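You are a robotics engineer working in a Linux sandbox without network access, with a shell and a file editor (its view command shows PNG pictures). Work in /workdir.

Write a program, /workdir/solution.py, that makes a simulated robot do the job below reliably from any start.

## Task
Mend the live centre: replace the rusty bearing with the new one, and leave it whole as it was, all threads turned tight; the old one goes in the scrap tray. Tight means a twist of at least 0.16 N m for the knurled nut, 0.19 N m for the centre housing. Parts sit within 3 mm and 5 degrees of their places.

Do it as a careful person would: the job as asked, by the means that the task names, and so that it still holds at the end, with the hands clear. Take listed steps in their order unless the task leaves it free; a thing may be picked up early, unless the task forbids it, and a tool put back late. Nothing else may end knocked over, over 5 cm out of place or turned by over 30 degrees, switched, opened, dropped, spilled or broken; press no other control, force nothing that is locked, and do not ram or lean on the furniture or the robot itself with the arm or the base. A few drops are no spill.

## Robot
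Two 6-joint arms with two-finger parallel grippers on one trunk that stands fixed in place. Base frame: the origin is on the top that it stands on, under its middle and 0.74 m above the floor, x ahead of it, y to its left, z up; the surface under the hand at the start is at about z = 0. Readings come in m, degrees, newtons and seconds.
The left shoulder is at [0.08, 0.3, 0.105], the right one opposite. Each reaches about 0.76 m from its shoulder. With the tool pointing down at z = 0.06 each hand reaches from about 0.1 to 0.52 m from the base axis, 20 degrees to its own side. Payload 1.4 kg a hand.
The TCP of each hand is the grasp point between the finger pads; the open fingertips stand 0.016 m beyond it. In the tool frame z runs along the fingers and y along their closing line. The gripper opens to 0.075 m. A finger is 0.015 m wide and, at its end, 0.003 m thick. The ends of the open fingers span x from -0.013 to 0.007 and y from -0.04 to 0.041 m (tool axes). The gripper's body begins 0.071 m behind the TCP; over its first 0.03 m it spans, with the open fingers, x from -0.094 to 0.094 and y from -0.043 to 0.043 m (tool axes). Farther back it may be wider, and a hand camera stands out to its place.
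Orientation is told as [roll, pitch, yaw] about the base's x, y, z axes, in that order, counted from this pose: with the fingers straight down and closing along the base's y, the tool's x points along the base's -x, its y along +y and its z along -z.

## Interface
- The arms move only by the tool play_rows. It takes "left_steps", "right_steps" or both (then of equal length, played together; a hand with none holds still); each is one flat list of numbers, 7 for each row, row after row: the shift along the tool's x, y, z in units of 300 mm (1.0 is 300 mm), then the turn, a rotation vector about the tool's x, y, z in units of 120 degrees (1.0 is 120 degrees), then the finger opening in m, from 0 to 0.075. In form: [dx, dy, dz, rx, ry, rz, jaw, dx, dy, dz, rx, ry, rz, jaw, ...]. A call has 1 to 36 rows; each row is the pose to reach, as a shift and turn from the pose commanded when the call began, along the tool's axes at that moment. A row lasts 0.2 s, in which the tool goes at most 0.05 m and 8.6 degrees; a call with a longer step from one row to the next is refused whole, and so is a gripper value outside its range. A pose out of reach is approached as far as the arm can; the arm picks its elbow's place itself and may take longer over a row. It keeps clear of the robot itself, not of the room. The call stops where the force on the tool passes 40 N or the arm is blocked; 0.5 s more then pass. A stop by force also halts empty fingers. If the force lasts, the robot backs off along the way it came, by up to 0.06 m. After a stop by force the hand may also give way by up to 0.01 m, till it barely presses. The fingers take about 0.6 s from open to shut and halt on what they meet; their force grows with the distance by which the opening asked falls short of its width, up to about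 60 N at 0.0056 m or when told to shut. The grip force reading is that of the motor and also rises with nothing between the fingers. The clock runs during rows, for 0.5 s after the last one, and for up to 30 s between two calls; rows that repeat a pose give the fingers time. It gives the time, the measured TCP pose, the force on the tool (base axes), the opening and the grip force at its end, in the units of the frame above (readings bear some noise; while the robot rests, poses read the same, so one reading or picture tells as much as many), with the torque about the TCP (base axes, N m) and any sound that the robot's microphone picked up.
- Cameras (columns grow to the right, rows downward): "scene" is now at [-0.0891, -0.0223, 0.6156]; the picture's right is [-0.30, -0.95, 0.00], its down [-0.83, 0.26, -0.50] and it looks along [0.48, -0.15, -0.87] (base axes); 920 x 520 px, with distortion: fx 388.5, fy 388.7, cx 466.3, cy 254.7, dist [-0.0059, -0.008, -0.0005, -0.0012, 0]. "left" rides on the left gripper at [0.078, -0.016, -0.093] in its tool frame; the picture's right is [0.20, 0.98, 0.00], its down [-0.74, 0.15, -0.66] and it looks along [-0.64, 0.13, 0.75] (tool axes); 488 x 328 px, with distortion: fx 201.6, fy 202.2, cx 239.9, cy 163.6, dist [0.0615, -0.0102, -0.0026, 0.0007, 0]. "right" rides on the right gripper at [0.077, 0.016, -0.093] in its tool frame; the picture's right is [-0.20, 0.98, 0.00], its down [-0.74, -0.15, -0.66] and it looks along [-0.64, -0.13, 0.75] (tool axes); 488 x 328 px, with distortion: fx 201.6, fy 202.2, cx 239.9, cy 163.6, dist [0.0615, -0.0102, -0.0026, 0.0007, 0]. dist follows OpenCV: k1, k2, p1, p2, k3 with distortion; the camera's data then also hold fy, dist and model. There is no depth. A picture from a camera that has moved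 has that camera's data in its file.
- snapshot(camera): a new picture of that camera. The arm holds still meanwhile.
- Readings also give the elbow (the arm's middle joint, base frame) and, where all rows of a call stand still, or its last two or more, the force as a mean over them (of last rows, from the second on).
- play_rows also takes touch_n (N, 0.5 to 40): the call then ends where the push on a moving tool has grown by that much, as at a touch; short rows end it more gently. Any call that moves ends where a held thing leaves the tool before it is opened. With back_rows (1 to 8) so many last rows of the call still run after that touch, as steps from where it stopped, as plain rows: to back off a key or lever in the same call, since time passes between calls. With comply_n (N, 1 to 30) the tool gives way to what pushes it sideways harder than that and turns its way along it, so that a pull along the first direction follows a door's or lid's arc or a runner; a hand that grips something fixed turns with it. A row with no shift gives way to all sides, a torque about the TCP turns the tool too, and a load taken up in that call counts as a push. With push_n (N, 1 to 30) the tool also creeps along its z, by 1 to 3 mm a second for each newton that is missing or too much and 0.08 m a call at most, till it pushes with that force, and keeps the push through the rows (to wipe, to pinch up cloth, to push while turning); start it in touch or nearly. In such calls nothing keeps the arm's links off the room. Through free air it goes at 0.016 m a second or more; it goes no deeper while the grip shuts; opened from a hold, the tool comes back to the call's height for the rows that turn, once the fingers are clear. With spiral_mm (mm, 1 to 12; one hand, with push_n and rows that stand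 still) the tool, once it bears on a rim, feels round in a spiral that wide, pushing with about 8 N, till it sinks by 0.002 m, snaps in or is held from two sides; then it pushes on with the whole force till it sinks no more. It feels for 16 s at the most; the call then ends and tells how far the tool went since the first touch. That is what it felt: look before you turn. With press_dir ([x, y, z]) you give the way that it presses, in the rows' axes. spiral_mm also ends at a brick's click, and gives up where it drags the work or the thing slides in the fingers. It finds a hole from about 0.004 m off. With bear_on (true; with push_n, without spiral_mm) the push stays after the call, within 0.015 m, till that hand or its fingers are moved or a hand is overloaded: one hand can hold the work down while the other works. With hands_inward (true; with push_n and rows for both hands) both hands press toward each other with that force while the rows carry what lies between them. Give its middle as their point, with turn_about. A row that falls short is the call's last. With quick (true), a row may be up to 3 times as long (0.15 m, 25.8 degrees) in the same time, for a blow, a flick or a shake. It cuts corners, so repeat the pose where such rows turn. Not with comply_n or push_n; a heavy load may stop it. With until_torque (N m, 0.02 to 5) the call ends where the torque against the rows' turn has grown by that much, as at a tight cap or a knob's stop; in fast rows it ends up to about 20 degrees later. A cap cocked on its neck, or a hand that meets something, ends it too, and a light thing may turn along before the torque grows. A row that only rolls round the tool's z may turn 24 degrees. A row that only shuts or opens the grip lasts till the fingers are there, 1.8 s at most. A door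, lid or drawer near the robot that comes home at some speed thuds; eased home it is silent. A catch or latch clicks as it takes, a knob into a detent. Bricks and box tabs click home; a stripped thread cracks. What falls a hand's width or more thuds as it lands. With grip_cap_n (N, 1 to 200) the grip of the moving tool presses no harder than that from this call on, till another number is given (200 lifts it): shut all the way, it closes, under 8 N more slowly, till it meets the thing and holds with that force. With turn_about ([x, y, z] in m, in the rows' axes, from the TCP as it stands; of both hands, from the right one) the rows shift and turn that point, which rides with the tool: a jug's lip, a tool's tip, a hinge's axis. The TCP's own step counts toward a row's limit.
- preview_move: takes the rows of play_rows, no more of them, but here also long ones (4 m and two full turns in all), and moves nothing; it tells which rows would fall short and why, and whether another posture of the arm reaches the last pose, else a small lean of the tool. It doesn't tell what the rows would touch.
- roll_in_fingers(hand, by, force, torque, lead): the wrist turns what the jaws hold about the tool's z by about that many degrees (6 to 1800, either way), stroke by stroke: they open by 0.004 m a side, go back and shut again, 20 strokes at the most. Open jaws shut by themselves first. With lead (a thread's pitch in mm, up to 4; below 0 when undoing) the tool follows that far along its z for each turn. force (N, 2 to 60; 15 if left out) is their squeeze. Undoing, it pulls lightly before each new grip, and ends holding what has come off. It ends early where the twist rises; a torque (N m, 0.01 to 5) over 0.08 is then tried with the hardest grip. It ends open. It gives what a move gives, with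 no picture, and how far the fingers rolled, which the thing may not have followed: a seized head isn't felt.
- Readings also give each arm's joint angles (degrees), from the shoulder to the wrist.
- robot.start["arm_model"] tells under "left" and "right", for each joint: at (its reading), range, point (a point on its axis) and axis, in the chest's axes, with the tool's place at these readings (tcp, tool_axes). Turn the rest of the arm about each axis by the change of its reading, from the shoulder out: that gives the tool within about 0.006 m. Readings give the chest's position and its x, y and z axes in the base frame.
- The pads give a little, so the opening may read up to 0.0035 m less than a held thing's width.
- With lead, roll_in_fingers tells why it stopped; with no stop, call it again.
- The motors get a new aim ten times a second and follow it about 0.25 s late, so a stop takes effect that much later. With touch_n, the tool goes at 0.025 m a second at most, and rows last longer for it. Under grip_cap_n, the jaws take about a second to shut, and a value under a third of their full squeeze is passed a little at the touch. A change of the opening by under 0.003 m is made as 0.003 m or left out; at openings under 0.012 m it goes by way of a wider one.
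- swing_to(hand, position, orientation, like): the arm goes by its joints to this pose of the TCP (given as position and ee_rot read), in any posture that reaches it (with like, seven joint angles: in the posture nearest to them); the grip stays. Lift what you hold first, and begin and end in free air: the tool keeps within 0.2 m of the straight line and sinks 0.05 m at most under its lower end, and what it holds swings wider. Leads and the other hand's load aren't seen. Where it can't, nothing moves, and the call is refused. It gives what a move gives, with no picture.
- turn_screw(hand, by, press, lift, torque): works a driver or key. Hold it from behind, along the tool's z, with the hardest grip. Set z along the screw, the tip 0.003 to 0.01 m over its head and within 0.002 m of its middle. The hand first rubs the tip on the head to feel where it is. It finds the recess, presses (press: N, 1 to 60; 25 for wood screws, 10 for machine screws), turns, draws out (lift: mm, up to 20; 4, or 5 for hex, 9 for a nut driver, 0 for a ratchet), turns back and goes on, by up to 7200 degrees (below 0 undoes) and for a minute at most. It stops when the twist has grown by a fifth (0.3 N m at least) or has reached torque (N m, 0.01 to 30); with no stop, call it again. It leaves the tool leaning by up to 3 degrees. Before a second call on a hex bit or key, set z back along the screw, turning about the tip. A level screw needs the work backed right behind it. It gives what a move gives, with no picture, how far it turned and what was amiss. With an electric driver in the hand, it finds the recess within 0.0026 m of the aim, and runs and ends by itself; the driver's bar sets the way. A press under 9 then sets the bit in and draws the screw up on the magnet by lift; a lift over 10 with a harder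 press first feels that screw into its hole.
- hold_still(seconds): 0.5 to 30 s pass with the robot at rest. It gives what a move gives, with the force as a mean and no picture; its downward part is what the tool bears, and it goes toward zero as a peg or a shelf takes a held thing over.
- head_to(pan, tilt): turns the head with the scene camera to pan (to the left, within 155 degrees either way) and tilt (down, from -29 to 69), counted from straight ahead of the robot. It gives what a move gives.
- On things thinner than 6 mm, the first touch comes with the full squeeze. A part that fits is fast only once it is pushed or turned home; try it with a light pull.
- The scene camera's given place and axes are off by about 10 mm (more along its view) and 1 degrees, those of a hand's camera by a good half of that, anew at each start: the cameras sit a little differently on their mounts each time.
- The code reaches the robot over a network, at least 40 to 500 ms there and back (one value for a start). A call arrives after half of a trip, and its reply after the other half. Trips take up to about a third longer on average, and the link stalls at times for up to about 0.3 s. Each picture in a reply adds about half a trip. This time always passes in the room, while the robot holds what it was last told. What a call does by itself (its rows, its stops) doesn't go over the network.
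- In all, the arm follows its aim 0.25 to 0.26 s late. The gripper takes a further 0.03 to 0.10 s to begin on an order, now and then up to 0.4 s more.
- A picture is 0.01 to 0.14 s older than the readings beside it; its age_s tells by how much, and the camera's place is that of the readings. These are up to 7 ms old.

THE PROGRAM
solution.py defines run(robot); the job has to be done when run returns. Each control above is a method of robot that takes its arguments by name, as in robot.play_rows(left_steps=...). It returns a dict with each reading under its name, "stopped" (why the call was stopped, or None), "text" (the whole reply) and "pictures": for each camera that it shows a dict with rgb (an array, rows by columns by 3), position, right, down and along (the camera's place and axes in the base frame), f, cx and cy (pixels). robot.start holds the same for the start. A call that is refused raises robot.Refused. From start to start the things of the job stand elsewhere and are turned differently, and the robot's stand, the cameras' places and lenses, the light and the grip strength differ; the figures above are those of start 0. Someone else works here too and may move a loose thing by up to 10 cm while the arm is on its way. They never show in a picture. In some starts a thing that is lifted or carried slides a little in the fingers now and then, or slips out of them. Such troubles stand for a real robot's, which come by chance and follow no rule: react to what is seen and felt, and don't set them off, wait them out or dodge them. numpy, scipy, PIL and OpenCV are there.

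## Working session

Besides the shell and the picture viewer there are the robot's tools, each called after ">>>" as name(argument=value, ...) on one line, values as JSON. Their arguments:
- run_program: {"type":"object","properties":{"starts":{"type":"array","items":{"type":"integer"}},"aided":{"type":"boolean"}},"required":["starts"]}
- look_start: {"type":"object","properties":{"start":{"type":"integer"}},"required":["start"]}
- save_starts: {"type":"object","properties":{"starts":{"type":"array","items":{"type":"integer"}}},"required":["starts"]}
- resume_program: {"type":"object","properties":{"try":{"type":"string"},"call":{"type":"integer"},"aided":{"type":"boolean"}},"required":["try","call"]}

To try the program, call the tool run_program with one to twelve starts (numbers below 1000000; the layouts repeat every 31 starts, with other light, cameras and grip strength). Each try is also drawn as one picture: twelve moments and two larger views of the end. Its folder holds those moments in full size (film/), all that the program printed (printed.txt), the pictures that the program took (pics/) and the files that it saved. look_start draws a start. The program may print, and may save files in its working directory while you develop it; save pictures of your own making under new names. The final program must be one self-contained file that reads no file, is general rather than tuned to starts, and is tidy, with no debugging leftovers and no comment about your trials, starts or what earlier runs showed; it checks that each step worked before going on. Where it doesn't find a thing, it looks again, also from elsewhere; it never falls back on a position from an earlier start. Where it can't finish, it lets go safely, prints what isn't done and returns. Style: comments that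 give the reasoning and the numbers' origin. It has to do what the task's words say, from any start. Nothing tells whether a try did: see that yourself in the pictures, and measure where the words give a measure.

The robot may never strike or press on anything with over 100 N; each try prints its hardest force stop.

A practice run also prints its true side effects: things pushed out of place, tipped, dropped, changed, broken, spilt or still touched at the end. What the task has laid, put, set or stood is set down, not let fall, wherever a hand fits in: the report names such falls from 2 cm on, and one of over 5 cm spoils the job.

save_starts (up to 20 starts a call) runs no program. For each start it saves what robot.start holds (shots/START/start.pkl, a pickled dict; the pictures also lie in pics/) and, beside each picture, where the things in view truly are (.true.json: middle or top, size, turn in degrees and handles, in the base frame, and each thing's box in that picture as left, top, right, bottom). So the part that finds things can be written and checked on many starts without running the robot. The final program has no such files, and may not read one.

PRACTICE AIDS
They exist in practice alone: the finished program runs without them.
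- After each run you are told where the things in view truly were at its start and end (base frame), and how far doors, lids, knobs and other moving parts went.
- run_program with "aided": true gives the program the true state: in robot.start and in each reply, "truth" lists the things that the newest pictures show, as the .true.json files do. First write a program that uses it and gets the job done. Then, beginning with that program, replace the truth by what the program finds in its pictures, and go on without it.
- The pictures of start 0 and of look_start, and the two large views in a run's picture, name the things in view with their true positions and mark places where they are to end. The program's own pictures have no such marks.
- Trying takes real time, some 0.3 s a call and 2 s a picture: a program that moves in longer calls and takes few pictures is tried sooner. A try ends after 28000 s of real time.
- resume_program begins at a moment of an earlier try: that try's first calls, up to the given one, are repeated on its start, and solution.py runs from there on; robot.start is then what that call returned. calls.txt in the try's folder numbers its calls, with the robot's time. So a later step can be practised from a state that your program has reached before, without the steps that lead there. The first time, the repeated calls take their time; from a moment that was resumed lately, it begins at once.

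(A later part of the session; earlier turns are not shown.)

```bash
cd /workdir; cat dev/src/e_things.py dev/src/f_bench.py
```

```text
from d_vision import *


# ---------------------------------------------------------------- the things, as measured in pictures

PITCH = 0.0015                              # of both threads
SHAFT_TOP = 0.126
TIP = 0.016                                 # the fingertips stand this far beyond the TCP
PLATE, PLATE_TOP = (0.045, 0.062), 0.010
CLAMP, CLAMP_TOP = (0.026, 0.032), 0.034
TRAY, TRAY_TOP, TRAY_FLOOR = (0.065, 0.050), 0.025, 0.004
LEAFLET, LEAFLET_TOP, LEAFLET_LEAN = (0.210, 0.0755), 0.265, 29.5     # a sheet that leans back over its foot
LEAFLET_HEEL = 0.042                        # the foot goes this much farther back
BORE = 0.008
BEVEL = 0.00015                             # a ring's rounded edges show so far inside its corners


@dataclass(eq=False)
class Part:
    """A ring of the stack.  Its frame is in the middle of its underside."""
    name: str
    radius: float
    height: float
    seat: float                             # the height of its underside when it is in place
    tint: tuple                             # of the band halfway across its top
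    band: tuple = None                      # a polished ring mirrors the table but for this band of its top
    drop: float = 0                         # the band's colour goes so far down the sides
    turns: float = 0                        # of its thread
    turned: float = 0                       # how many of them are undone
    mounted: bool = True                    # on the shaft
    spot: np.ndarray = None                 # where it was last seen on the table
    shift: np.ndarray = None                # how far off the axis it seemed to be while it was on it
    sure: bool = True                       # false after a fall, until the fingers have had it again
    weight, leeway = 0.0, 0.002

    @property
    def balls(self):
        return np.c_[circle(self.radius - 0.006, self.height / 2, 4), [0.007] * 4]

    @property
    def width(self):
        return 2 * self.radius

    def blocks(self, at):
        return [block(at, radius=self.radius, top=at[2] + self.height)]

    def shape(self, ground=TABLE, on_shaft=False):
        r, h = self.radius, self.height
        inner, outer = self.band or (BORE, r)
        far = 115 if on_shaft else 172      # the shaft hides the far side
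        if self.band:
            edges = [arc(outer, h - self.drop, -75, 75, 12, HUE), arc(outer, h, 95, far, 6, HUE), arc(outer, h, -far, -95, 6, HUE)]
            if inner > BORE + 0.001 or not on_shaft:
                edges.append(arc(inner, h, -75, 75, 7, HUE, (-1, 0)))
            if not on_shaft:
                edges.append(arc(inner, h - self.drop, 110, 250, 6, HUE, (-1, 0)))
        else:
            edges = [arc(r - BEVEL, BEVEL, -80, 80, 14, ground), arc(r - BEVEL, h - BEVEL, -70, 70, 5, ANY),
                     arc(r - BEVEL, h - BEVEL, 95, far, 7, ground), arc(r - BEVEL, h - BEVEL, -far, -95, 7, ground)]
        # A flat top may mirror the dark hand or a lamp, so its lightness says little.
        return Shape(lambda eye: np.vstack(edges), circle((inner + outer) / 2, h, 12, -far, far), self.tint, (0.95, 0.3, 0.15), round=True)


class Housing(Part):
    weight, leeway = 7.5, 0.0036            # its shank tapers
    SHANK, BAND, SHOULDER = 0.011, (0.051, 0.079), 0.093

    @property
    def balls(self):
        return np.array([[0, 0, z, self.radius + 0.003] for z in (0.02, 0.05, 0.08)])

    @property
    def width(self):
        return 2 * self.SHANK

    def blocks(self, at):
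        return [block(at, radius=self.radius, top=at[2] + self.SHOULDER), block(at, radius=self.SHANK, top=at[2] + self.height)]

    def shape(self, ground=TABLE, on_shaft=False):
        r, (low, high) = self.radius, self.BAND

        def outline(eye):
            return np.vstack([flanks(eye, r, low, high, 8, DARK), arc(r, low, -70, 70, 14, DARK, (0, -1)),
                              arc(r, high, -70, 70, 14, DARK, (0, 1)), arc(self.SHANK, self.height, 0, 330, 12, ANY),
                              flanks(eye, self.SHANK, self.SHOULDER + 0.01, self.height, 8, ANY)])
        spots = np.vstack([circle(r, z, 5, -60, 60) for z in (low + 0.007, high - 0.007)])
        return Shape(outline, spots, self.tint, round=True)


def parts():
    """The housing, the rings from the top down as the leaflet shows them, and the new bearing."""
    return [Housing("centre housing", 0.0235, 0.156, 0.046, (-1.0, -0.1, -0.03), turns=3.3),
            Part("knurled nut", 0.0147, 0.012, 0.115, (-0.8, -0.36, -0.09), turns=6.1),
            Part("green seal", 0.014, 0.008, 0.106, (-0.3, -0.47, 0.45)),
            Part("red bearing", 0.016, 0.009, 0.097, (-0.25, 0.38, -0.35), band=(0.0105, 0.0133)),
            Part("distance ring", 0.012, 0.008, 0.089, (-0.9, -0.3, -0.08)),
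            Part("thrust race", 0.016, 0.012, 0.077, (-0.1, -0.3, -0.07), band=(0.0082, 0.0158), drop=0.0027),
            Part("brass spacer", 0.013, 0.014, 0.063, (-0.2, 0.8, 0.22)),
            Part("rusty bearing", 0.0175, 0.011, 0.052, (-0.8, 0.25, -0.1)),
            Part("new bearing", 0.0175, 0.011, 0.052, (-0.2, -0.82, -0.11), band=(0.0106, 0.0148), mounted=False)]


def fixture_outline(eye):
    """The dark plate and the bright top of the clamp, where the live centre does not hide them."""
    column = [block((0, 0), radius=0.026, top=0.14), block((0, 0), radius=0.013, top=0.2)]
    clamp = block((0, 0), CLAMP, 0.002, CLAMP_TOP + 0.001)
    return np.vstack([unhidden(box_outline(eye, PLATE, PLATE_TOP, 0, 16, TABLE), eye, column + [clamp]),
                      unhidden(box_outline(eye, CLAMP, CLAMP_TOP, CLAMP_TOP, 10, LIGHT), eye, column)])


def on_leaflet(across, up):
    """A point of the leaflet's front, whose frame has its y pointing away from the reader."""
    return stack(across * LEAFLET[0], (2 * up - 1) * LEAFLET[1], up * LEAFLET_TOP)


def leaflet_outline(eye):
    edges = [straight(on_leaflet(-1, 0), on_leaflet(1, 0), (0, -1, 0), 24, TABLE, 0.02)]
    for side in (-1, 1):                    # seen from beyond its end, a side stands before the foot
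        kind = LIGHT if side * eye[0] > LEAFLET[0] else TABLE
        edges.append(straight(on_leaflet(side, 0), on_leaflet(side, 0.55), (side, 0, 0), 12, kind))
    return np.vstack(edges)


def feet_outline(eye):
    """The robot's two foot plates, without the stretches that the arms hide."""
    edges = box_outline(eye, FOOT, 0.002, 0.002, 20, TABLE)
    edges = edges[(edges[:, 1] > 0.05) | (edges[:, 0] < -0.03) & (edges[:, 1] < -0.04)]
    edges[:, :2] += (0.06, -0.3)
    return np.vstack([edges, edges * [1, -1, 1, 1, -1, 1, 1, -1, 1, 1]])


def finger_points(opening, side, points):
    """Points of a finger, given in mm with y counted from its pad."""
    return (np.array(points) / 1000 + [0, opening / 2, 0]) * [1, side, 1]


def fingers_outline(opening):
    edges = []
    for side in (-1, 1):
        tip, pad, heel, back, knee, root = finger_points(opening, side, [
            (5.1, 2.8, 16), (5.1, 0, 16), (-7.7, 0, 16), (-42.8, 1.5, -25), (5.1, 7.6, -10.9), (5.1, 21.9, -45)])
        out = np.array([0, side, 0])
        edges += [straight(tip, knee, out, 10, DARK), straight(knee, root, out, 14, DARK), straight(tip, pad, UP, 3, DARK, 0.35),
                  straight(pad, heel, -out, 4, DARK, 0.25), straight(heel, back, -out, 14, DARK)]
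    return np.vstack(edges)


FINGER_HULLS = ([(5, 3, 16), (5, 0, 16), (-8, 0, 16), (5, 7.6, -11), (-43, 1.5, -25), (5, 0, -25)],
                [(5, 7.6, -11), (5, 0, -11), (-43, 1.5, -25), (6, 30, -60), (6, 0, -60), (-60, 3, -60)],
                [(-70, -40, -60), (-70, 20, -60), (10, 20, -60), (10, -40, -60), (20, 20, -100), (20, -40, -100)])
FIXTURE = Shape(fixture_outline, lattice([-0.03, 0, 0.03], [-0.052, 0.052], [PLATE_TOP]) * [0.8, 0.9, 1], (-0.7, -0.37, -0.08))
SCRAP_TRAY = Shape(lambda eye: box_outline(eye, np.subtract(TRAY, 0.0015), TRAY_TOP, 0.002, 10, TABLE),
                   lattice([-0.048, 0, 0.048], [-0.034, 0, 0.034], [0.015]), (-0.3, 0.85, -0.15), (0.5, 0.35, 0.15))
LEAFLET_FRONT = Shape(leaflet_outline, on_leaflet(*lattice(np.linspace(-0.93, 0.93, 8), [0.03, 0.3, 0.65]).T), (0.35, -0.2, -0.05), (0.35, 0.13, 0.08))
from e_things import *


# ---------------------------------------------------------------- the bench: where things are

TIPS_POINT = np.array([-0.001, 0, TIP])     # between the fingertips, in the tool frame
TCP = np.zeros(3)
TILTS = (0, -10, 10, -20, 20, -30, 30)
SURE = 0.5                                  # the least merit of a match that is believed


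class Bench:
    """Knows what stands where, looks for things, and takes the arms past them."""

    def __init__(self, robot):
        self.robot = robot
        self.arms = [Arm(robot, side) for side in ("left", "right")]
        self.parts = parts()
        self.housing, self.nut, *self.rings, self.rusty, self.new = self.parts
        self.fixture = self.tray = self.leaflet = None      # [x, y, z, yaw]
        self.arm = self.helper = self.free = self.wall = None
        self.stowed = set()

    # -- obstacles and ways

    def other(self, arm):
        return self.arms[arm is self.arms[0]]

    def blocks(self, arm, without=()):
        other = self.other(arm)
        found = [*MAST, *(block(a.base, FOOT, 0, FOOT_TOP) for a in self.arms),
                 block(other.base - [0.06, 0], (0.06, 0), 0.065 + arm.berth, 0.7),                 # the folded arm
                 block(other.base + [0.1, 0], (0.12, 0), 0.09, 0.7, bottom=0.35),
                 block(self.fixture, PLATE, 0, PLATE_TOP, self.fixture[3]),
                 block(self.fixture, CLAMP, 0, CLAMP_TOP, self.fixture[3]),
                 block(self.leaflet, LEAFLET, 0, LEAFLET_TOP, self.leaflet[3], LEAFLET_LEAN), self.wall]
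        if self.tray is not None and "tray" not in without:
            found.append(block(self.tray, TRAY, 0, TRAY_TOP, self.tray[3]))
        if "shaft" not in without:
            found += [block(self.fixture, radius=0.022, top=0.052), block(self.fixture, radius=BORE, top=SHAFT_TOP)]
        for part in self.parts:
            at = self.place_of(part)
            if at is not None and part not in without and not (part.mounted and "shaft" in without):
                found += part.blocks(at)
        return found

    def place_of(self, part):
        if any(arm.held is part for arm in self.arms):
            return None
        return self.on_axis(part.seat + part.turned * PITCH) if part.mounted else part.spot

    def on_axis(self, z):
        return np.r_[self.fixture[:2], z]

    def seeming_axis(self, part, z):
        """The plate shows the shaft's top only to 1.5 mm; the uppermost parts have shown the rest."""
        shifts = [p.shift for p in ([part] if part is self.housing else [self.nut, *self.rings[:2]]) if p.shift is not None]
        return self.on_axis(z) + (np.median(shifts, 0) if shifts else 0)

    def stance(self, arm, points, in_tool, without=(), **options):
        yaw, tilt, room = stances(arm, np.array(points), in_tool, self.blocks(arm, without), **options)
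        say(f"  stance yaw_rel {wrap(yaw-arm.bearing_to(np.array(points[0]))):.0f} tilt {tilt:.0f} room {room*1000:.0f}")  #DEV
        if room < 0:
            raise Trouble("the hand has no room there")
        return yaw, tilt

    def go(self, arm, pose, **options):
        """Takes one arm to a pose, once the other is out of its way."""
        self.stow(self.other(arm))
        self.stowed.discard(arm)
        self.travel(arm, pose, **options)

    def travel(self, arm, pose, **options):
        heavy = arm.held is self.housing    # it would swing in the fingers if it were tipped or hurried
        poses = route(arm, pose, self.blocks(arm), 0.6 if heavy else 1.0, heavy)
        for leg in np.split(poses, [-5] if heavy and len(poses) > 8 else []):   # a halt to feel if it has slid
            done = arm.follow(leg, **options)
            self.check_hold(arm)
            if not done and norm(arm.pose[:3] - leg[-1, :3]) > 0.015:
                raise Trouble("the arm was stopped on its way")

    def check_hold(self, arm):
        if arm.held and not arm.has(arm.held):
            raise Trouble(f"the {arm.held.name} slipped out")
        if arm.held is self.housing and abs(arm.opening - arm.pinch) > 0.0009:  # 1 cm along its taper
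            raise Trouble("it slid in the fingers")

    def stow(self, *arms):
        """Folds arms up and back, over their own feet and out of the head camera's view."""
        for arm in (a for a in arms if a not in self.stowed):
            # Never turned outward: there it would hide the table, or meet a wall.
            inward = -np.sign(arm.base[1])
            bearing = inward * np.clip(inward * arm.bearing_to(arm.pose), 0, 15)
            self.travel(arm, np.r_[arm.base + 0.22 * about(2, bearing)[:2, 0], 0.41, bearing, 65], jaw=min(arm.jaw, 0.04), rest=1)
            self.stowed.add(arm)

    # -- pictures

    def head_view(self, picture):
        """The robot's own feet show how the head camera truly sits."""
        view = View(picture)
        view.learn_table(np.vstack([circle(r, 0, 25, -110, 110) for r in (0.07, 0.085, 0.1)]))     # round the mast
        for arm in self.arms:
            for centre, radius in zip(*body(arm, arm.q)):
                view.hide(apply(inverse(view.frame), centre + 0.7 * radius * lattice(*[[-1, 1]] * 3)))
        told = view.frame
        feet = match(view, Shape(feet_outline), lambda x: inverse(told @ nudge(x)), np.zeros(6),
                     [0.008, 0.008, 0.014, 0.014, 0.014, 0.014], gap=4, tries=2500)
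        say("  feet", feet)  #DEV
        if feet.merit > SURE:
            view.frame = told @ nudge(feet.values)
        keep_view(view, "head")  #DEV
        return view

    def head_look(self, pan=0):
        self.robot.head_to(pan=pan, tilt=62)
        return self.head_view(self.robot.snapshot(camera="scene")["pictures"]["scene"])

    def survey(self):
        """A head picture of the whole table."""
        self.stow(*self.arms)
        return self.head_look()

    def look(self, arm):
        picture = self.robot.snapshot(camera=arm.side)["pictures"][arm.side]
        view = View(picture)
        # The joints may have crept since the last reply; the picture tells where they stood.
        arm.take_in(arm.chain.joints(view.frame @ inverse(arm.told_camera)))
        view.frame, to_camera = arm.tool @ arm.camera, inverse(arm.camera)
        for side in (-1, 1):
            for hull in FINGER_HULLS:
                view.hide(apply(to_camera, finger_points(arm.opening, side, hull)))
        view.learn_table(self.free[norm(self.free - view.frame[:3, 3]).argsort()], arm.table)
        arm.table = view.table
        keep_view(view, arm.side)  #DEV
        return view

    def hide_held(self, arm, view):
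        if arm.held:
            corners = np.vstack([circle(arm.held.radius + 0.001, z, 12) for z in (-0.001, arm.held.height + 0.001)])
            view.hide(apply(inverse(arm.camera) @ arm.grasp, corners))

    def find_camera(self, arm, picture, opening):
        """The fingers' outline shows how the hand camera truly sits on the gripper."""
        view, edges = View(picture), fingers_outline(opening)
        told = arm.told_camera = inverse(arm.chain.forward(arm.q)) @ view.frame
        fingers = match(view, Shape(lambda eye: edges), lambda x: inverse(told @ nudge(x)), np.zeros(6),
                        [0.004, 0.004, 0.008, 0.006, 0.006, 0.006], gap=4, tries=3000)
        say("  fingers", arm.side, fingers)  #DEV
        arm.camera, arm.table = told @ nudge(fingers.values), np.median(view.tints, (0, 1))
        return fingers.outline > 0.7

    def sight_fixture(self, arm):
        """Looks, and corrects the arm's joint offsets by where the fixture shows."""
        view = self.look(arm)
        clear = view.open.copy()
        self.hide_held(arm, view)
        fixture = frame(self.fixture[:3], about(2, self.fixture[3]))
        for widen in (1, 5):
            doubt = arm.doubt + np.diag((widen * arm.DRIFT) ** 2)
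            seen = match(view, FIXTURE, lambda e: inverse(arm.placed(arm.q, e) @ arm.camera) @ fixture, arm.steady, doubt,
                         gap=4, tries=500 if arm.calibrated and widen == 1 else 3000)
            if seen.merit > SURE and seen.outline > 0.7:
                before = arm.pose  #DEV
                arm.learn(seen.values, doubt, seen.doubt)
                say("  fixture", str(seen)[:26], arm.error * ([1] * 6 + [1e3] * 3 + [1, 1]), "shift", (arm.pose - before) * [1e3, 1e3, 1e3, 1, 1])  #DEV
                view.frame, view.open = arm.tool @ arm.camera, clear
                return view
            say("  fixture NOT SEEN", seen)  #DEV
        raise Trouble("the fixture does not show in the hand camera")

    def sight_held(self, arm, view):
        """Measures how the held part sits: it may have slid along the pads or swung between them."""
        def fit(guess, doubt, tries):
            seen = match(view, arm.held.shape(ANY), lambda x: inverse(arm.camera) @ guess @ nudge(x), np.zeros(6), doubt, tries=tries)
            say("  held", arm.held.name, seen, tint_of(view, arm.held.shape(ANY), inverse(arm.camera) @ guess @ nudge(seen.values)))  #DEV
            return seen.outline, guess @ nudge(seen.values)     # its colour says little in the hand's shadow

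        heavy = arm.held is self.housing
        share, grasp = fit(arm.taken, [0.003, 0.0005, 0.002, 0.005, 0.07 if heavy else 0.015, 0.001], 1200)
        if share < 0.8 or abs(arm.opening - arm.pinch) > 0.0009:
            wider = fit(arm.grasp, [0.012, 0.001, 0.02, 0.01, 0.15, 0.001] if heavy else [0.005, 0.0005, 0.004, 0.005, 0.15, 0.001], 6000)
            if wider[0] > max(share + 0.1, 0.65):
                share, grasp = wider
                arm.taken = grasp
        if share > 0.65:
            arm.grasp = grasp
        arm.pinch = arm.opening
        say("  grasp", arm.grasp[:3, 3] * 1000, "level at", round(level_tilt(arm), 1))  #DEV
        check_held(arm)  #DEV
        return share > 0.65

    def sight_mounted(self, part, view):
        """How far from its expected place a part on the shaft shows; None if it does not show there."""
        at, shape = self.place_of(part), part.shape(ANY, on_shaft=True)
        seen = match(view, shape, standing(view), [*at, 0], [0.002, 0.002, 0.003, 1], tries=1000)
        say("  mounted", part.name, seen, "off", (seen.values[:3] - at) * 1000, tint_of(view, shape, standing(view)(seen.values)))  #DEV
        return seen.values[:3] - at if seen.merit > SURE else None

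    # -- finding things

    def map_table(self):
        for arm in self.arms:
            self.find_camera(arm, self.robot.start["pictures"][arm.side], arm.opening)
        # The hands start close to the leaflet, so it is found before they move.
        if not (self.spy_work(self.head_view(self.robot.start["pictures"]["scene"]))
                or any(self.spy_work(self.head_look(pan)) for pan in (0, 25, -25, 50, -50))):
            raise Trouble("the live centre or its leaflet is not to be seen")
        # The plate lies square to the wall, which is somewhere behind the leaflet and both hands.
        out = about(2, self.fixture[3])[:, 0]
        out = out * np.sign(out @ (self.leaflet[:3] - self.fixture[:3]))
        corners = apply(frame(self.leaflet[:3], about(2, self.leaflet[3])), stack([-LEAFLET[0], LEAFLET[0]], LEAFLET[1] + LEAFLET_HEEL, 0))
        depth = max((corners @ out).max(), *((body(arm, arm.q)[0] @ out).max() + 0.06 for arm in self.arms))
        self.wall = block(out * (depth + 0.5), (0.5, 2), 0, 2, self.fixture[3])
        self.arm, self.helper = sorted(self.arms, key=lambda arm: norm(arm.base - self.fixture[:2]))
        view = self.survey()
        self.spy_work(view)
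        # Parts are put only where 45 mm round about is bare table.
        spots = lattice(np.arange(-0.15, 0.5, 0.015), np.arange(-0.75, 0.75, 0.015), [0])
        around = np.vstack([circle(r, 0, 12) for r in (0.01, 0.028, 0.045)])
        self.free = spots[view.sample(view.layers[..., 3], view.project(spots[:, None] + around)).min(1) > 0.55]
        self.spy_tray(view)
        self.spy(self.new, view)

    def spy_work(self, view):
        """Finds the fixture and the leaflet, anywhere in front of the robot."""
        places = lattice(np.arange(-0.15, 0.55, 0.008), np.arange(-0.7, 0.7, 0.008), [0], np.arange(0, 180, 15))
        fixture = sweep(view, FIXTURE, places, [0.004, 0.004, 0.001, 5], gap=2.5)
        places = lattice(np.arange(0.15, 0.65, 0.012), np.arange(-0.5, 0.5, 0.025), [0], np.arange(-170, 11, 4))
        leaflet = sweep(view, LEAFLET_FRONT, places, [0.012, 0.02, 0.001, 3], gap=3.5)
        say("  fixture", fixture, "\n  leaflet", leaflet)  #DEV
        if min(fixture.merit, leaflet.merit) > SURE:
            self.fixture, self.leaflet = fixture.values * [1, 1, 0, 1], leaflet.values * [1, 1, 0, 1]
        return min(fixture.merit, leaflet.merit) > SURE

    def spy_tray(self, view):
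        places = lattice(np.arange(-0.1, 0.65, 0.012), np.arange(-0.75, 0.75, 0.012), [0], np.arange(0, 180, 15))
        seen = sweep(view, SCRAP_TRAY, places, [0.008, 0.008, 0.004, 7], gap=4)
        say("  tray", seen)  #DEV
        if seen.colour > 0.55 and seen.outline > 0.4:
            self.tray = seen.values
            return True
        return False

    def spy(self, part, view):
        """Searches all that a picture shows of the table, but for the places of the other parts."""
        places = lattice(np.arange(-0.2, 0.6, 0.004), np.arange(-0.8, 0.8, 0.004), [0], [0])
        places = places[view.shows(view.project(places[:, :3] + part.height / 2 * UP))]
        for other in self.parts:
            if other is not part and other.spot is not None:
                places = places[norm(places[:, :2] - other.spot[:2]) > 0.02]
        far = view.frame[2, 3] > 0.5
        seen = sweep(view, part.shape(), places, [0.003, 0.003, 0.001, 1], gap=1.5 if far else 2.5)
        say("  spy", part.name, seen, tint_of(view, part.shape(), standing(view)(seen.values)))  #DEV
        if seen.merit > SURE:
            part.spot = seen.values[:3] * [1, 1, 0]
        return seen.merit > SURE

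    def watch(self):
        """Someone may move the housing, the one loose thing that is tall enough to be in the arm's way."""
        part = self.housing
        if part.spot is not None:
            view = self.head_look()
            if view.shows(view.project(part.spot + circle(part.radius, np.mean(part.BAND), 8))).all():
                seen = match(view, part.shape(), standing(view), [*part.spot[:2], 0, 0], [0.007, 0.007, 0.002, 1], gap=2)
                say("  watch", seen)  #DEV
                if seen.merit < SURE:
                    self.spy(part, view)

    def is_bare(self, arm, view, spot):
        """Whether the table is empty for 35 mm round a spot, as far as it shows past the held part."""
        self.hide_held(arm, view)
        pixels = view.project(spot + np.vstack([circle(r, 0, int(r * 1500)) for r in np.arange(0.005, 0.036, 0.005)]))
        table = view.sample(view.layers[..., 3], pixels)[view.shows(pixels)]
        say("  bare", len(table), [int((table < t).sum()) for t in (0.02, 0.05, 0.1, 0.2, 0.3, 0.5)])  #DEV
        return (table < 0.05).sum() < 6     # even half a ring covers more of the 207 points

    def search(self, spy, name, near):
        """Looks with the hand from here, with the head, and with the hand from all over the table."""
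        print(f"Looking for the {name}.")
        for arm in self.arms:
            if arm not in self.stowed and spy(self.look(arm)):
                return
        if spy(self.survey()):
            return
        posts = lattice(np.arange(-0.08, 0.4, 0.14), np.arange(-0.63, 0.7, 0.14), [0.16])
        posts = posts[norm(posts[:, None] - self.free)[:, :].min(1) < 0.175]
        for post in posts[norm(posts[:, :2] - near[:2]).argsort()][:10]:
            try:
                self.go(self.arm, placing(post, TCP, *self.stance(self.arm, [post], TCP, give=20)), rest=1)
            except Trouble:
                continue
            if spy(self.look(self.arm)):
                return
        raise Trouble(f"the {name} is not to be found")

    # -- choosing places

    def free_spots(self, arms, apart):
        """Bare spots within reach, and how far each is from where the arms work with ease."""
        spots = self.free
        for arm in arms:
            spots = spots[np.abs(norm(spots[:, :2] - arm.base) - 0.28) < 0.13]
            spots = spots[distances(spots + 0.001 * UP, self.blocks(arm)).min(1) > apart]
        return spots, sum(np.maximum(np.abs(norm(spots[:, :2] - arm.base) - 0.29) - 0.08, 0)
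                          + 0.003 * np.maximum(np.abs(arm.bearing_to(spots)) - 80, 0) for arm in arms)

    def ring_spots(self, arms, count=1):
        """The handiest free spots: near the fixture, with room to put a ring and take it again."""
        spots, strain = self.free_spots(arms, 0.045)
        cost = norm(spots - self.fixture[:3]) + 3 * strain
        spots, cost = spots[cost.argsort()][:200], np.sort(cost)[:200]
        room = AMPLE
        for arm in arms:
            yaw, _, spare = stances(arm, spots[:, None] + np.outer([0.002, 0.04], UP), TIPS_POINT, self.blocks(arm), yaws=np.arange(-60, 61, 30)).T
            room, cost = np.minimum(room, spare), cost + 0.0007 * np.abs(yaw - arm.bearing_to(spots))
        cost += 8 * (AMPLE - room)
        chosen = []
        for k in cost.argsort():
            if len(chosen) < count and room[k] > 0.005 and all(norm(spots[k] - c) > 0.06 for c in chosen):
                chosen.append(spots[k])
        if not chosen:
            raise Trouble("there is no free place on the table")
        return chosen

    def housing_spot(self, arm, tilt):
        """The housing topples at a touch, so it goes where the arm will keep farthest from it."""
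        held, arm.held = arm.held, None
        ends = self.ring_spots([arm], 7) + [p[:3] for p in (self.tray, self.new.spot) if p is not None]
        ways = np.linspace(self.on_axis(0.16), np.array(ends) + 0.02 * UP, 6)
        poses = stack(*np.moveaxis(ways, -1, 0), arm.bearing_to(ways), 0).reshape(-1, 5)
        swing = stack(*self.on_axis(0.13), arm.bearing_to(self.fixture) + np.linspace(-120, 120, 12), 0)
        centres, radii = body(arm, arm.chain.joints(tool_frame(np.r_[poses, swing])))
        arm.held = held
        spots, strain = self.free_spots([arm], 0.07)
        spare = np.array([(distances(centres, self.housing.blocks(spot)).min(-1) - radii).min(-1) for spot in spots]).clip(max=0.07)
        room = stances(arm, spots[:, None] + np.outer([0, 0.06], UP), arm.grasp[:3, 3], self.blocks(arm), tilts=(tilt,), yaws=np.arange(-40, 41, 20))[:, 2]
        score = 3 * room.clip(max=0.02) + spare.min(1) + 2 * spare.mean(1) - 0.04 * norm(spots - self.fixture[:3]) - 0.3 * strain
        if not len(spots) or room[score.argmax()] < 0:
            raise Trouble("there is no free place for the housing")
        say("  housing spot", spots[score.argmax()], room[score.argmax()], spare[score.argmax()].min())  #DEV
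        return spots[score.argmax()]


def level_tilt(arm):
    """The tilt of the tool at which the held part is level."""
    return float(atand(-arm.grasp[0, 2], -arm.grasp[2, 2]))
```

```bash
cd /workdir; cat dev/src/c_space.py dev/src/d_vision.py; cat dev/hook.py dev/x9.py
```

```text
from b_arm import *


# ---------------------------------------------------------------- keeping clear

# Balls [x, y, z, radius] in the tool frame that cover the half-open fingers with their long heels,
# the gripper's body, the camera on its rod and the wrist (from the cameras' pictures of the hand).
# This is the right hand; the left one is its mirror image.
HAND = np.array([[x, side * y, z, r] for side in (-1, 1) for x, y, z, r in [
    (-0.002, 0.026, 0.010, 0.006), (-0.010, 0.026, -0.010, 0.015), (-0.036, 0.032, -0.038, 0.020),
    (-0.008, 0.038, -0.052, 0.020), (-0.072, 0.035, -0.056, 0.021), (-0.068, 0.016, -0.088, 0.027),
    (-0.016, 0.018, -0.080, 0.026)]]
    + [[-0.044, 0, -0.125, 0.032], [-0.044, 0, -0.170, 0.036], [0.086, 0.016, -0.103, 0.018], [0.04, 0.008, -0.112, 0.012]])
BULKY = np.flatnonzero(HAND[:, 2] < -0.05)  # the balls that must also stay off the table
ALONG_LINKS = np.maximum(0, 1 - np.abs(np.arange(0.5, 2.1, 0.25)[:, None] - np.arange(4)))
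AMPLE = 0.03                                # more room than this is not sought


def block(at, half=(0, 0), radius=0.0, top=0.0, yaw=0.0, lean=0.0, bottom=-1.0):
    """An obstacle: an upright box with rounded sides, whose front (-y) may lean back."""
    return np.array([at[0], at[1], yaw, *half, radius, bottom, top, lean])


# The robot's fixed parts, as far as preview_move keeps off them.  A foot blocks up to its pedestal's top.
MAST = [block((0, 0), radius=0.052, top=0.05), block((0, 0), radius=0.036, top=0.8)]
FOOT, FOOT_TOP = (0.035, 0.100), 0.058


def distances(points, blocks):
    """From each point (last axis but one) to each block (last axis)."""
    x, y, yaw, half_x, half_y, radius, bottom, top, lean = np.array(blocks, np.float32).T
    points = points.astype(np.float32)
    dx, dy, z = points[..., :1] - x, points[..., 1:2] - y, points[..., 2:]
    u, v = np.abs(dx * cosd(yaw) + dy * sind(yaw)) - half_x, dy * cosd(yaw) - dx * sind(yaw)
    v = np.maximum(v - half_y, z * sind(lean) - (v + half_y) * cosd(lean))
    beside = np.hypot(np.maximum(u, 0), np.maximum(v, 0)) - radius
    return np.hypot(np.maximum(beside, 0), np.maximum(np.maximum(z - top, bottom - z), 0))


def hand_balls(arm):
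    return HAND * [1, -np.sign(arm.base[1]), 1, 1]


def self_clearance(arm, q):
    """The hand's room to the robot's feet and mast, and to its own pedestal, shoulder and upper arm."""
    chain, balls = arm.chain, hand_balls(arm)[:-1]      # the camera's thin rod does not count
    hand, bones = apply(chain.forward(q), balls[:, :3]), chain.skeleton(q)
    hand_off, upper = hand - bones[..., :1, :], bones[..., 1:2, :] - bones[..., :1, :]
    along = np.clip((hand_off * upper).sum(-1, keepdims=True) / chain.links[0] ** 2, 0, 1)
    fixed = [block(arm.base * [1, side], FOOT, 0, FOOT_TOP) for side in (-1, 1)] + [block(arm.base, radius=0.066, top=0.07), *MAST]
    nearest = np.minimum.reduce([distances(hand, fixed).min(-1), norm(hand_off) - 0.051, norm(hand_off - along * upper) - 0.032])
    return (nearest - balls[:, 3]).min(-1) - arm.berth


def body(arm, q):
    """The centres and radii of the balls that cover the arm and what it holds."""
    balls = hand_balls(arm)
    if arm.held:
        balls = np.vstack([balls, np.c_[apply(arm.grasp, arm.held.balls[:, :3]), arm.held.balls[:, 3]]])
    bones = arm.chain.skeleton(q)
    # The motor of joint 5 stands out from the wrist, square to the last link.
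    motor = bones[..., 3, :] + 0.85 * np.cross(bones[..., 3, :] - bones[..., 2, :], about(2, q[..., 0])[..., 1])
    centres = np.concatenate([apply(arm.chain.forward(q), balls[:, :3]), ALONG_LINKS @ bones, motor[..., None, :]], -2)
    return centres, np.r_[balls[:, 3], [0.04] * (len(ALONG_LINKS) + 1)]


def clearance(arm, poses, blocks, give=90):
    """The least room round the arm at each pose; -1 if out of reach or leaning by `give` to reach."""
    readings = arm.joints(poses)
    tool = arm.placed(readings, arm.error)
    q = arm.chain.joints(tool)
    centres, radii = body(arm, q)
    room = (distances(centres, blocks).min(-1) - radii).min(-1)
    over_table = (centres[..., 2] - radii)[..., BULKY].min(-1)
    able = ((readings > arm.chain.limits[0] + 1.8) & (readings < arm.chain.limits[1] - 1.8)).all(-1)
    able &= readings[..., 2] > arm.chain.crook + 15     # a straight elbow cannot place the hand
    able &= (tool * tool_frame(poses))[..., :3, 2].sum(-1) > cosd(give)
    # The robot refuses by its readings, but bumps where it truly is.
    return np.where(able, np.minimum.reduce([room, over_table, self_clearance(arm, readings), self_clearance(arm, q)]), -1)


def placing(point, in_tool, yaw, tilt):
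    """The poses that put a point of the tool frame at a point of the world."""
    R = tool_frame(stack(0, 0, 0, yaw, tilt))[..., :3, :3]
    return stack(*np.moveaxis(point - R @ in_tool, -1, 0), yaw, tilt)


def stances(arm, points, in_tool, blocks, tilts=(0,), yaws=np.arange(-110, 111, 5), give=3):
    """For each set of points (last axes: n by 3), the best [yaw, tilt] to visit them, and its room."""
    yaw, tilt = lattice(yaws, tilts).T
    absolute = arm.bearing_to(points[..., :1, :]) + yaw
    poses = placing(points[..., None, :, :], in_tool, absolute[..., None], tilt[:, None])
    room = clearance(arm, poses, blocks, give).min(-1)
    # With room enough, an upright hand in line with the arm is the most exact.
    best = np.argmax(np.minimum(room, AMPLE) - 4e-5 * np.abs(yaw - arm.whim) - 4e-4 * np.abs(tilt - tilts[0]), -1)[..., None]
    return stack(*(np.take_along_axis(np.broadcast_to(v, room.shape), best, -1)[..., 0] for v in (absolute, tilt, room)))


def route(arm, goal, blocks, pace=1.0, keep_tilt=False):
    """Rows of poses from here to the goal by way of two corners, found by random search."""
    ahead = arm.chain.limits[:, 0].mean()

    def polar(pose):
        bearing = wrap(arm.bearing_to(pose) - ahead) + ahead
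        return np.array([bearing, norm(pose[:2] - arm.base), pose[2], wrap(pose[3] - bearing), pose[4]])

    def paths(corners, n):
        knots = np.concatenate([np.broadcast_to(ends[:1], (len(corners), 1, 5)), corners,
                                np.broadcast_to(ends[1:], (len(corners), 1, 5))], 1)
        weights = np.maximum(0, 1 - np.abs(np.linspace(0, 3, 3 * n + 1)[:, None] - np.arange(4)))
        bearing, r, z, yaw, tilt = np.moveaxis(weights @ knots, -1, 0)
        poses = stack(arm.base[0] + r * cosd(bearing), arm.base[1] + r * sind(bearing), z, yaw + bearing, tilt)
        room = clearance(arm, poses, blocks, 4 if keep_tilt else 90)
        steps = np.diff(poses, axis=1)
        # A row goes 0.055 m or 16 degrees in the open, less where it is tight.
        slow = np.clip(AMPLE / np.maximum(room[:, 1:], 1e-4), 1, 2.5)
        return poses, room, np.maximum(norm(steps[..., :3]) / 0.055, norm(steps[..., 3:]) / 16) * slow

    ends = np.array([polar(arm.pose), polar(goal)])
    best = np.linspace(*ends, 4)[1:3]
    spread = np.array([12, 0.05, 0.04, 30, 0 if keep_tilt else 8])
    tries = np.array([best] + [np.c_[ends[:, :2], np.maximum(ends[:, 2], z), ends[:, 3:]] for z in np.arange(0.06, 0.36, 0.03)])
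    for scale in (1, 1.5, 0.6, 0.3, 2, 1, 0.5, 0.25):
        poses, room, rows = paths(tries, 10)
        floor = np.minimum(poses[:, 0, 2], poses[:, -1, 2])[:, None].clip(max=0.05)
        lack = np.maximum(1 - room / AMPLE, 0).clip(max=3) + 50 * np.maximum(floor - poses[..., 2], 0)
        k = np.argmin(rows.sum(1) + (3 * lack[:, 1:] ** 2 * (rows + 0.1)).sum(1))
        best, least = tries[k], min(room[k, 0], room[k, -1], AMPLE)
        if room[k].min() > least - 0.002 and (k == 0 or scale < 1) or room[k].min() > least / 2 and scale < 0.5:
            break
        tries = best + RANDOM.normal(size=(120, 2, 5)) * spread * scale
        tries[0] = best
    poses, room, rows = (v[0] for v in paths(best[None], 30))
    if room.min() < min(room[0], room[-1], 0.002) - 0.002 or room[-1] < -0.5:
        raise Trouble("there is no clear way for the arm")
    clock = np.r_[0, np.cumsum(rows + 1e-6)] / pace
    n = int(clock[-1]) + 2
    speed = np.minimum(np.minimum(np.arange(n) + 1, n - np.arange(n) - 0.3), 2)     # eased at both ends
    return stack(*(np.interp(np.cumsum(speed) / speed.sum() * clock[-1], clock, column) for column in poses.T))
from c_space import *


# ---------------------------------------------------------------- seeing

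# What an outline point expects: any change, a darker or a lighter inside, bare table outside,
# or the thing's own hue inside.
ANY, DARK, LIGHT, TABLE, HUE = 0, 1, -1, 2, 3
# A tint is the log of a colour over the table's, as lightness, red against blue, and green.
# Taken so, it is the same under every light and colour cast.
TINT_AXES = np.array([[1 / 3, 1 / 3, 1 / 3], [1, 0, -1], [-0.5, 1, -0.5]], np.float32)


def likeness(tints, tint, slack):
    return np.exp(-0.5 * (((tints - np.float32(tint)) / np.float32(slack)) ** 2).sum(-1))


class View:
    """A picture with the frame of its camera."""

    def __init__(self, picture):
        axes, _, turn = np.linalg.svd(np.array([picture[k] for k in ("right", "down", "along")], float).T)
        self.frame = frame(np.array(picture["position"], float), axes @ turn)
        self.focal = np.array([picture["f"], picture.get("fy", picture["f"])])
        self.centre = np.array([picture["cx"], picture["cy"]])
        self.lens = picture.get("dist", [0] * 5)
        self.rgb = cv2.GaussianBlur(picture["rgb"].astype(np.float32), (0, 0), 0.6)
        self.tints = np.log(cv2.GaussianBlur(self.rgb, (0, 0), 0.6) + 8) @ TINT_AXES.T
        self.layers = np.dstack([self.tints, np.zeros_like(self.tints[..., 0])])    # fourth: is it table?
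        self.open = np.ones(self.rgb.shape[:2], np.float32)                         # 0 behind the hand

    def pixels(self, points):
        """Where points of the camera's frame show."""
        depth = np.maximum(points[..., 2], 1e-3)
        x, y = points[..., 0] / depth, points[..., 1] / depth
        k1, k2, p1, p2, k3 = self.lens
        r = np.minimum(x * x + y * y, 3)
        gain = 1 + r * (k1 + r * (k2 + r * k3))
        return stack(x * gain + 2 * p1 * x * y + p2 * (r + 2 * x * x),
                     y * gain + 2 * p2 * x * y + p1 * (r + 2 * y * y)) * self.focal + self.centre

    def project(self, points):
        return self.pixels(apply(inverse(self.frame), points))

    def sample(self, image, pixels):
        flat = pixels.reshape(-1, 2).astype(np.float32)
        rows = np.resize(flat, (len(flat) // 1000 + 1, 1000, 2))    # remap wants a picture's shape
        values = cv2.remap(image, rows, None, cv2.INTER_LINEAR, borderMode=cv2.BORDER_CONSTANT)
        return values.reshape(-1, *image.shape[2:])[:len(flat)].reshape(pixels.shape[:-1] + image.shape[2:])

    def shows(self, pixels):
        return self.sample(cv2.erode(self.open, np.ones((5, 5)), borderValue=0), pixels) > 0.5

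    def hide(self, points):
        """Marks the hull of these points of the camera's frame as hidden."""
        cv2.fillConvexPoly(self.open, cv2.convexHull(self.pixels(points).clip(-4e3, 4e3).astype(np.int32)), 0)

    def learn_table(self, points, usual=None):
        """Takes the table's colour from points of which most lie on it; too few leave the usual one."""
        pixels = self.project(points)
        pixels = pixels[self.shows(pixels)][:150]
        self.table = np.median(self.sample(self.tints, pixels), 0) if len(pixels) > 15 or usual is None else usual
        self.layers[..., :3] = self.tints - self.table
        self.layers[..., 3] = likeness(self.layers[..., :3], (-0.15, -0.01, 0), (0.55, 0.10, 0.055))

    def outline(self, placed, edges):
        """The pixels of outline points and their outward normals in the picture."""
        at, along, out = (self.pixels(apply(placed, edges[:, :3] + 1e-4 * step))
                          for step in (0, edges[:, 3:6], edges[:, 6:9]))
        normal = (along - at)[..., ::-1] * [1, -1]
        normal *= (np.sign(((out - at) * normal).sum(-1)) / (norm(normal) + 1e-12))[..., None]
        return at, normal

    def nearest_edges(self, at, normal, kind, hue, reach):
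        """How many pixels along each normal the best edge lies, and how strong it is."""
        t = np.arange(-reach - 1, reach + 1.01, 0.5)
        line, beside = at[:, None] + normal[:, None] * t[:, None], (normal[:, ::-1] * [1, -1])[:, None]
        profile = sum(self.sample(self.rgb, line + k * beside) for k in (-1, 0, 1)) / 3
        slope, t, kind = profile[:, 2:] - profile[:, :-2], t[2:-2], kind[:, None]
        rise = np.select([np.abs(kind) == 1, kind == HUE], [kind * slope.mean(-1), -slope @ (hue @ TINT_AXES)], np.sqrt((slope ** 2).mean(-1)))
        before, peak, after = rise[:, :-2], rise[:, 1:-1], rise[:, 2:]
        merit = np.sqrt(np.maximum(peak, 0)) * np.exp(-(t / reach) ** 2) * (peak >= before) * (peak > after)
        best = np.arange(len(at)), merit.argmax(1)
        shift = t[best[1]] + 0.25 * (before - after)[best] / np.minimum((before - 2 * peak + after)[best], -1e-6)
        found = (merit[best] > 0) & (peak[best] > 2.5)                  # grain stays below 2.5 grey levels
        return np.where(found, shift, 0), np.where(found, peak[best], 0)


def straight(a, b, out, n, kind, margin=0.08):
    """Outline points, as rows of place, direction, outward direction and kind."""
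    a, b = np.array(a, float), np.array(b, float)
    return np.c_[a + (b - a) * np.linspace(margin, 1 - margin, n)[:, None], np.tile([*(b - a) / norm(b - a), *out, kind], (n, 1))]


def circle(radius, z, n, first=0, last=None):
    angles = np.linspace(first, first + 360 - 360 / n if last is None else last, n)
    return stack(radius * cosd(angles), radius * sind(angles), z)


def arc(radius, z, first, last, n, kind, out=(1, 0)):
    radial = circle(1, 0, n, first, last)
    return np.c_[radial * radius + z * UP, np.cross(UP, radial), radial * out[0] + UP * out[1], np.full(n, kind)]


def flanks(eye, radius, bottom, top, n, kind):
    angle = np.degrees(np.arccos(radius / max(norm(eye[:2]), radius)))
    return np.vstack([straight(e * radius + UP * bottom, e * radius + UP * top, e, n, kind)
                      for e in circle(1, 0, 2, -angle, angle)])


def box_outline(eye, half, top, bottom, n, kind):
    """Against its ground a box shows the lower edges of its near sides and the upper of the others."""
    sides = []
    for k, out in enumerate(circle(1, 0, 4)):
        middle = out * half[k % 2] + UP * (bottom if eye @ out > half[k % 2] else top)
        along = np.cross(UP, out) * half[1 - k % 2]
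        sides.append(straight(middle - along, middle + along, out, n, kind))
    return np.vstack(sides)


def unhidden(edges, eye, blocks):
    rays = edges[:, None, :3] + (eye - edges[:, None, :3]) * np.linspace(0.02, 0.6, 30)[:, None]
    return edges[distances(rays, blocks).min((1, 2)) > 0]


@dataclass
class Shape:
    """How a thing looks: its outline as seen from an eye point, and spots of a known tint."""
    outline: callable
    spots: np.ndarray = None
    tint: tuple = (0, 0, 0)
    slack: tuple = (0.5, 0.3, 0.15)
    round: bool = False

    @property
    def hue(self):
        return np.r_[0, self.tint[1:]] / max(norm(self.tint[1:]), 1e-6)

    def facing(self, placed):
        """A round thing's frame is turned so that its x points to the camera."""
        if not self.round:
            return placed
        eye = -(placed[..., None, :3, 3] @ placed[..., :3, :3])[..., 0, :]
        return placed @ frame(np.zeros(3), about(2, atand(eye[..., 1], eye[..., 0])))


@dataclass
class Match:
    values: np.ndarray
    doubt: np.ndarray
    outline: float                          # the share of the outline that lies on an edge
    contrast: float                         # 1 if all of it parts the colours that it should
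    colour: float                           # 1 if all spots have the right tint

    def __str__(self):  #DEV
        return f"[{self.merit:.2f}: o{self.outline:.2f} c{self.contrast:.2f} t{self.colour:.2f}] {np.round(self.values, 4).tolist()}"  #DEV
  #DEV
    @property
    def merit(self):
        return min(self.outline, 1.5 * self.contrast, 2 * self.colour)


def colour_score(view, shape, placed):
    if shape.spots is None:
        return np.ones(placed.shape[:-2])
    pixels = view.pixels(apply(placed, shape.spots))
    shown = view.shows(pixels)
    like = likeness(view.sample(view.layers, pixels)[..., :3], shape.tint, shape.slack)
    return (like * shown).sum(-1) / np.maximum(shown.sum(-1), len(shape.spots) / 2)


def contrast_score(view, shape, edges, placed, gap):
    at, normal = view.outline(placed, edges)
    step = view.sample(view.layers, at + gap * normal) - view.sample(view.layers, at - gap * normal)
    kind, shown = edges[:, 9], view.shows(at)
    score = np.select([kind == TABLE, kind == ANY, kind == HUE],
                      [step[..., 3] / 0.8, norm(step[..., :3]) / 0.5, -step[..., :3] @ shape.hue / (0.55 * norm(shape.tint[1:]) + 1e-6)],
                      kind * step[..., 0] / 0.5)
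    return (score.clip(-1, 1) * shown).sum(-1) / np.maximum(shown.sum(-1), len(edges) / 2)


def match(view, shape, place, guess, doubt, gap=3.0, tries=600):
    """Fits a shape to the picture; place(values) gives its frames in the camera's.

    A random search within the doubt (a covariance, or deviations) finds it to a pixel or two;
    least squares on the nearest edges, weighed against the guess, then settles it.
    """
    doubt = np.diag(np.square(doubt)) if np.ndim(doubt) == 1 else doubt
    values, trust, root = np.array(guess, float), np.linalg.inv(doubt), np.linalg.cholesky(doubt)

    def edges_at(values):
        return shape.outline(inverse(shape.facing(place(values)))[:3, 3])

    for scale, share in ((1.3, 1), (0.5, 0.8), (0.2, 0.6)):
        some = values + scale * RANDOM.normal(size=(int(tries * share ** 2), len(values))) @ root.T
        some[0] = values
        placed = shape.facing(place(some))
        score = contrast_score(view, shape, edges_at(values), placed, max(gap * share, 1.3)) + 0.5 * colour_score(view, shape, placed)
        values = some[np.argmax(score - 0.006 * ((some - guess) @ trust * (some - guess)).sum(1))]
    for reach in (gap + 0.5, gap, 2, 1.5, 1.5):
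        edges = edges_at(values)
        at, normal = view.outline(shape.facing(place(values)), edges)
        shown = view.shows(at)
        shift, strength = view.nearest_edges(at, normal, edges[:, 9], shape.hue, reach)
        # Neighbours err alike, so an outline counts as 40 points good to half a pixel.
        weight = shown * np.minimum(strength / 10, 1) / (1 + (shift / (0.25 * reach + 0.1)) ** 2) * 40 / len(edges) / 0.25
        steps = 1e-3 * np.sqrt(np.diag(doubt))
        shifted = view.pixels(apply(shape.facing(place(values + np.diag(steps))), edges[:, :3]))
        slopes = ((shifted - at) * normal).sum(-1) / steps[:, None]
        after = np.linalg.inv(slopes * weight @ slopes.T + trust)
        values = values + after @ (slopes * weight @ shift - trust @ (values - guess))
    placed, on_edge = shape.facing(place(values)), (np.abs(shift) < 0.8) & (strength > 0) & shown
    view.drawn = getattr(view, "drawn", []) + [(at[shown], on_edge[shown])]  #DEV
    return Match(values, after, on_edge.sum() / max(shown.sum(), len(edges) / 2),
                 float(contrast_score(view, shape, edges, placed, gap)), float(colour_score(view, shape, placed)))


def standing(view):
    """place() for things that stand upright at [x, y, z, yaw]."""
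    return lambda v: inverse(view.frame) @ frame(v[..., :3], about(2, v[..., 3]))


def sweep(view, shape, places, doubt, gap=2.0, keep=3):
    """The best match among many [x, y, z, yaw]; they are sifted by colour, then by outline."""
    place, edges = standing(view), shape.outline(np.array([0.2 * shape.round, 0, 0.5]))
    ground = edges[edges[:, 9] == TABLE][::3]
    ground = ground[:, :3] + (0.006 + 1.5 * doubt[0]) * ground[:, 6:9] if len(ground) else shape.spots * [2.3, 2.3, 0]

    def sift(some):
        placed = shape.facing(place(some))
        return colour_score(view, shape, placed) * view.sample(view.layers[..., 3], view.pixels(apply(placed, ground))).mean(-1)

    colour = np.concatenate([sift(some) for some in np.array_split(places, len(places) // 20000 + 1)])
    order = np.argsort(-colour)[:2000]
    places = places[order]
    score = contrast_score(view, shape, edges, shape.facing(place(places)), gap + 0.5) + colour[order]
    matches = []
    for _ in range(keep):
        best = places[np.argmax(score)]
        matches.append(match(view, shape, place, best, doubt, gap, tries=300))
        score[norm(places[:, :2] - best[:2]) < 0.02] = -9
    return max(matches, key=lambda m: m.outline + m.contrast + 2 * m.colour)
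# ---- development harness
import pickle as _pk, time as _time, traceback as _tb, copy as _copy
np.set_printoptions(precision=2,suppress=True,linewidth=220)
_OUT=[None]; _LAST={'clock':0,'n':0,'truth':None,'pic':0}
def say(*a):
    if _OUT[0] is None: _OUT[0]=open('out.txt','w')
    print(*a,file=_OUT[0],flush=True)
_print=print
def print(*a,**k):
    _print(*a,**k)
    if 'file' not in k: say('PRINT',*a)
def _pack(r):
    r=dict(r); r['pictures']={k:{**v,'rgb':cv2.imencode('.png',v['rgb'])[1]} for k,v in (r.get('pictures') or {}).items()}; return r
def _unpack(r):
    r=dict(r); r['pictures']={k:{**v,'rgb':cv2.imdecode(v['rgb'],-1)} for k,v in r['pictures'].items()}; return r
def truth(name):
    for t in _LAST['truth'] or []:
        if name in t['name']: return t
_VIEWS=[]
def keep_view(v,name):
    flush_views(); _VIEWS.append((v,f"v{_LAST['n']:03d}_{name}.jpg"))
def flush_views():
    import os,sys; sys.path.insert(0,'/workdir/dev'); import viz
    os.makedirs('views',exist_ok=True)
    while _VIEWS:
        v,n=_VIEWS.pop(); viz.save(viz.draw(v,2),'views/'+n)
def tint_of(view,shape,placed):
    px=view.pixels(apply(shape.facing(placed),shape.spots)); ok=view.shows(px)
    return 'tint '+str(np.median(view.sample(view.layers,px)[ok],0)[:3]) if ok.any() else ''
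def check_held(arm):
    key={'knurled nut':'nut','green seal':'seal','red bearing':'red','distance ring':'distance','thrust race':'thrust','brass spacer':'brass'}.get(arm.held.name,arm.held.name); t=truth(key)
    if t:
        M=arm.tool@arm.grasp; c=M[:3,3]+M[:3,2]*arm.held.height/2; say('  held est-true mm',(c-t['centre'])*1000,'tilt est',round(np.degrees(np.arccos(M[2,2])),1),'true',t['tilt'])
class Logged:
    def __init__(s,robot,write=True):
        s.robot=robot; s.start=robot.start; s.Refused=robot.Refused; s.f=open('log.pkl','wb') if write else None; s.keep('start',{},robot.start); s.seen={}
    def keep(s,name,kw,r):
        if s.f: _pk.dump((name,kw,_pack(r)),s.f); s.f.flush()
        if r.get('truth'): _LAST['truth']=r['truth']
    def __getattr__(s,name):
        def call(**kw):
            try: r=getattr(s.robot,name)(**kw)
            except s.Refused as e:
                say('   REFUSED',name,str(e)[:300])
                if s.f: _pk.dump((name,kw,{'refused':str(e),'pictures':{}}),s.f)
                raise
            s.keep(name,kw,r); _LAST['n']+=1; _LAST['clock']=r.get('clock',_LAST['clock'])
            extra=[l for l in r['text'].split('\n') if l and not l.startswith(('left_','right_','clock','chest','head pan','truth','right joints allow','left joints allow','stops so far'))]
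            side='left' if 'left_steps' in kw or kw.get('hand')=='left' else 'right'
            if name=='snapshot': say(f"    #{_LAST['n']} snapshot {kw['camera']}")
            elif side+'_position' in r: say(f"    #{_LAST['n']} t={r['clock']} {name[:5]} {side[0]} n={len(kw.get(side+'_steps',[]))//7} p={(np.array(r[side+'_position'])*1000).round(1).tolist()} e={r[side+'_ee_rot']} F={r[side+'_contact_force']} Tz={r[side+'_ft_torque'][2]} o={r[side+'_opening']} g={r[side+'_grip_force']}",extra or '')
            for t in r.get('truth') or []:
                if 'centre' in t:
                    v=(t['centre'],t.get('tilt')); o=s.seen.get(t['name'])
                    if o is None or np.abs(np.subtract(o[0],v[0])).max()>0.0011 or abs((o[1] or 0)-(v[1] or 0))>1:
                        s.seen[t['name']]=v; say(f"        T {t['name']} {t['centre']} tilt {t.get('tilt')} z {t.get('foot_top_z')}")
            return r
        return call
_run=run
def run(robot):
    t=_time.time(); c=_time.process_time()
    try: _run(Logged(robot))
    except Exception: say(_tb.format_exc()); raise
    finally: flush_views(); say('END sim',_LAST['clock'],'calls',_LAST['n'],'real',round(_time.time()-t),'cpu',round(_time.process_time()-c))
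def run(robot):
    job=Job(robot); job.map_table(); job.calibrate(job.arm); arm=job.arm
    def cycle(part,n):
        for k in range(n):
            say('--- CYCLE',part.name,k)
            job.carry(part,job.park)
            job.take_up_housing() if part is job.housing else job.take_up(part,arm)
            for j in range(2):
                job.mount(arm,part)
                if part.mounted and j==0: job.take_off(part)
                if not arm.held: break
    cycle(job.housing,1); job.carry(job.housing,job.park)
    cycle(job.nut,2); job.carry(job.nut,job.park)
    cycle(job.rings[0],2)
    job.carry(job.nut,job.mount); job.carry(job.housing,job.mount)
```

```bash
cd /workdir; ls runs | tail -8; grep -n "PRINT\|CYCLE\|===" runs/029_start14/out.txt | head -40
```

```text
028_start14
028_start9
029_start12
029_start14
029_start22
029_start25
029_start5
029_start9
25:--- CYCLE centre housing 0
26:=== centre housing: park
80:=== centre housing: park
212:=== centre housing: park
225:=== centre housing: park
243:--- CYCLE knurled nut 0
253:=== knurled nut: park
375:=== knurled nut: park
399:PRINT Looking for the knurled nut.
```

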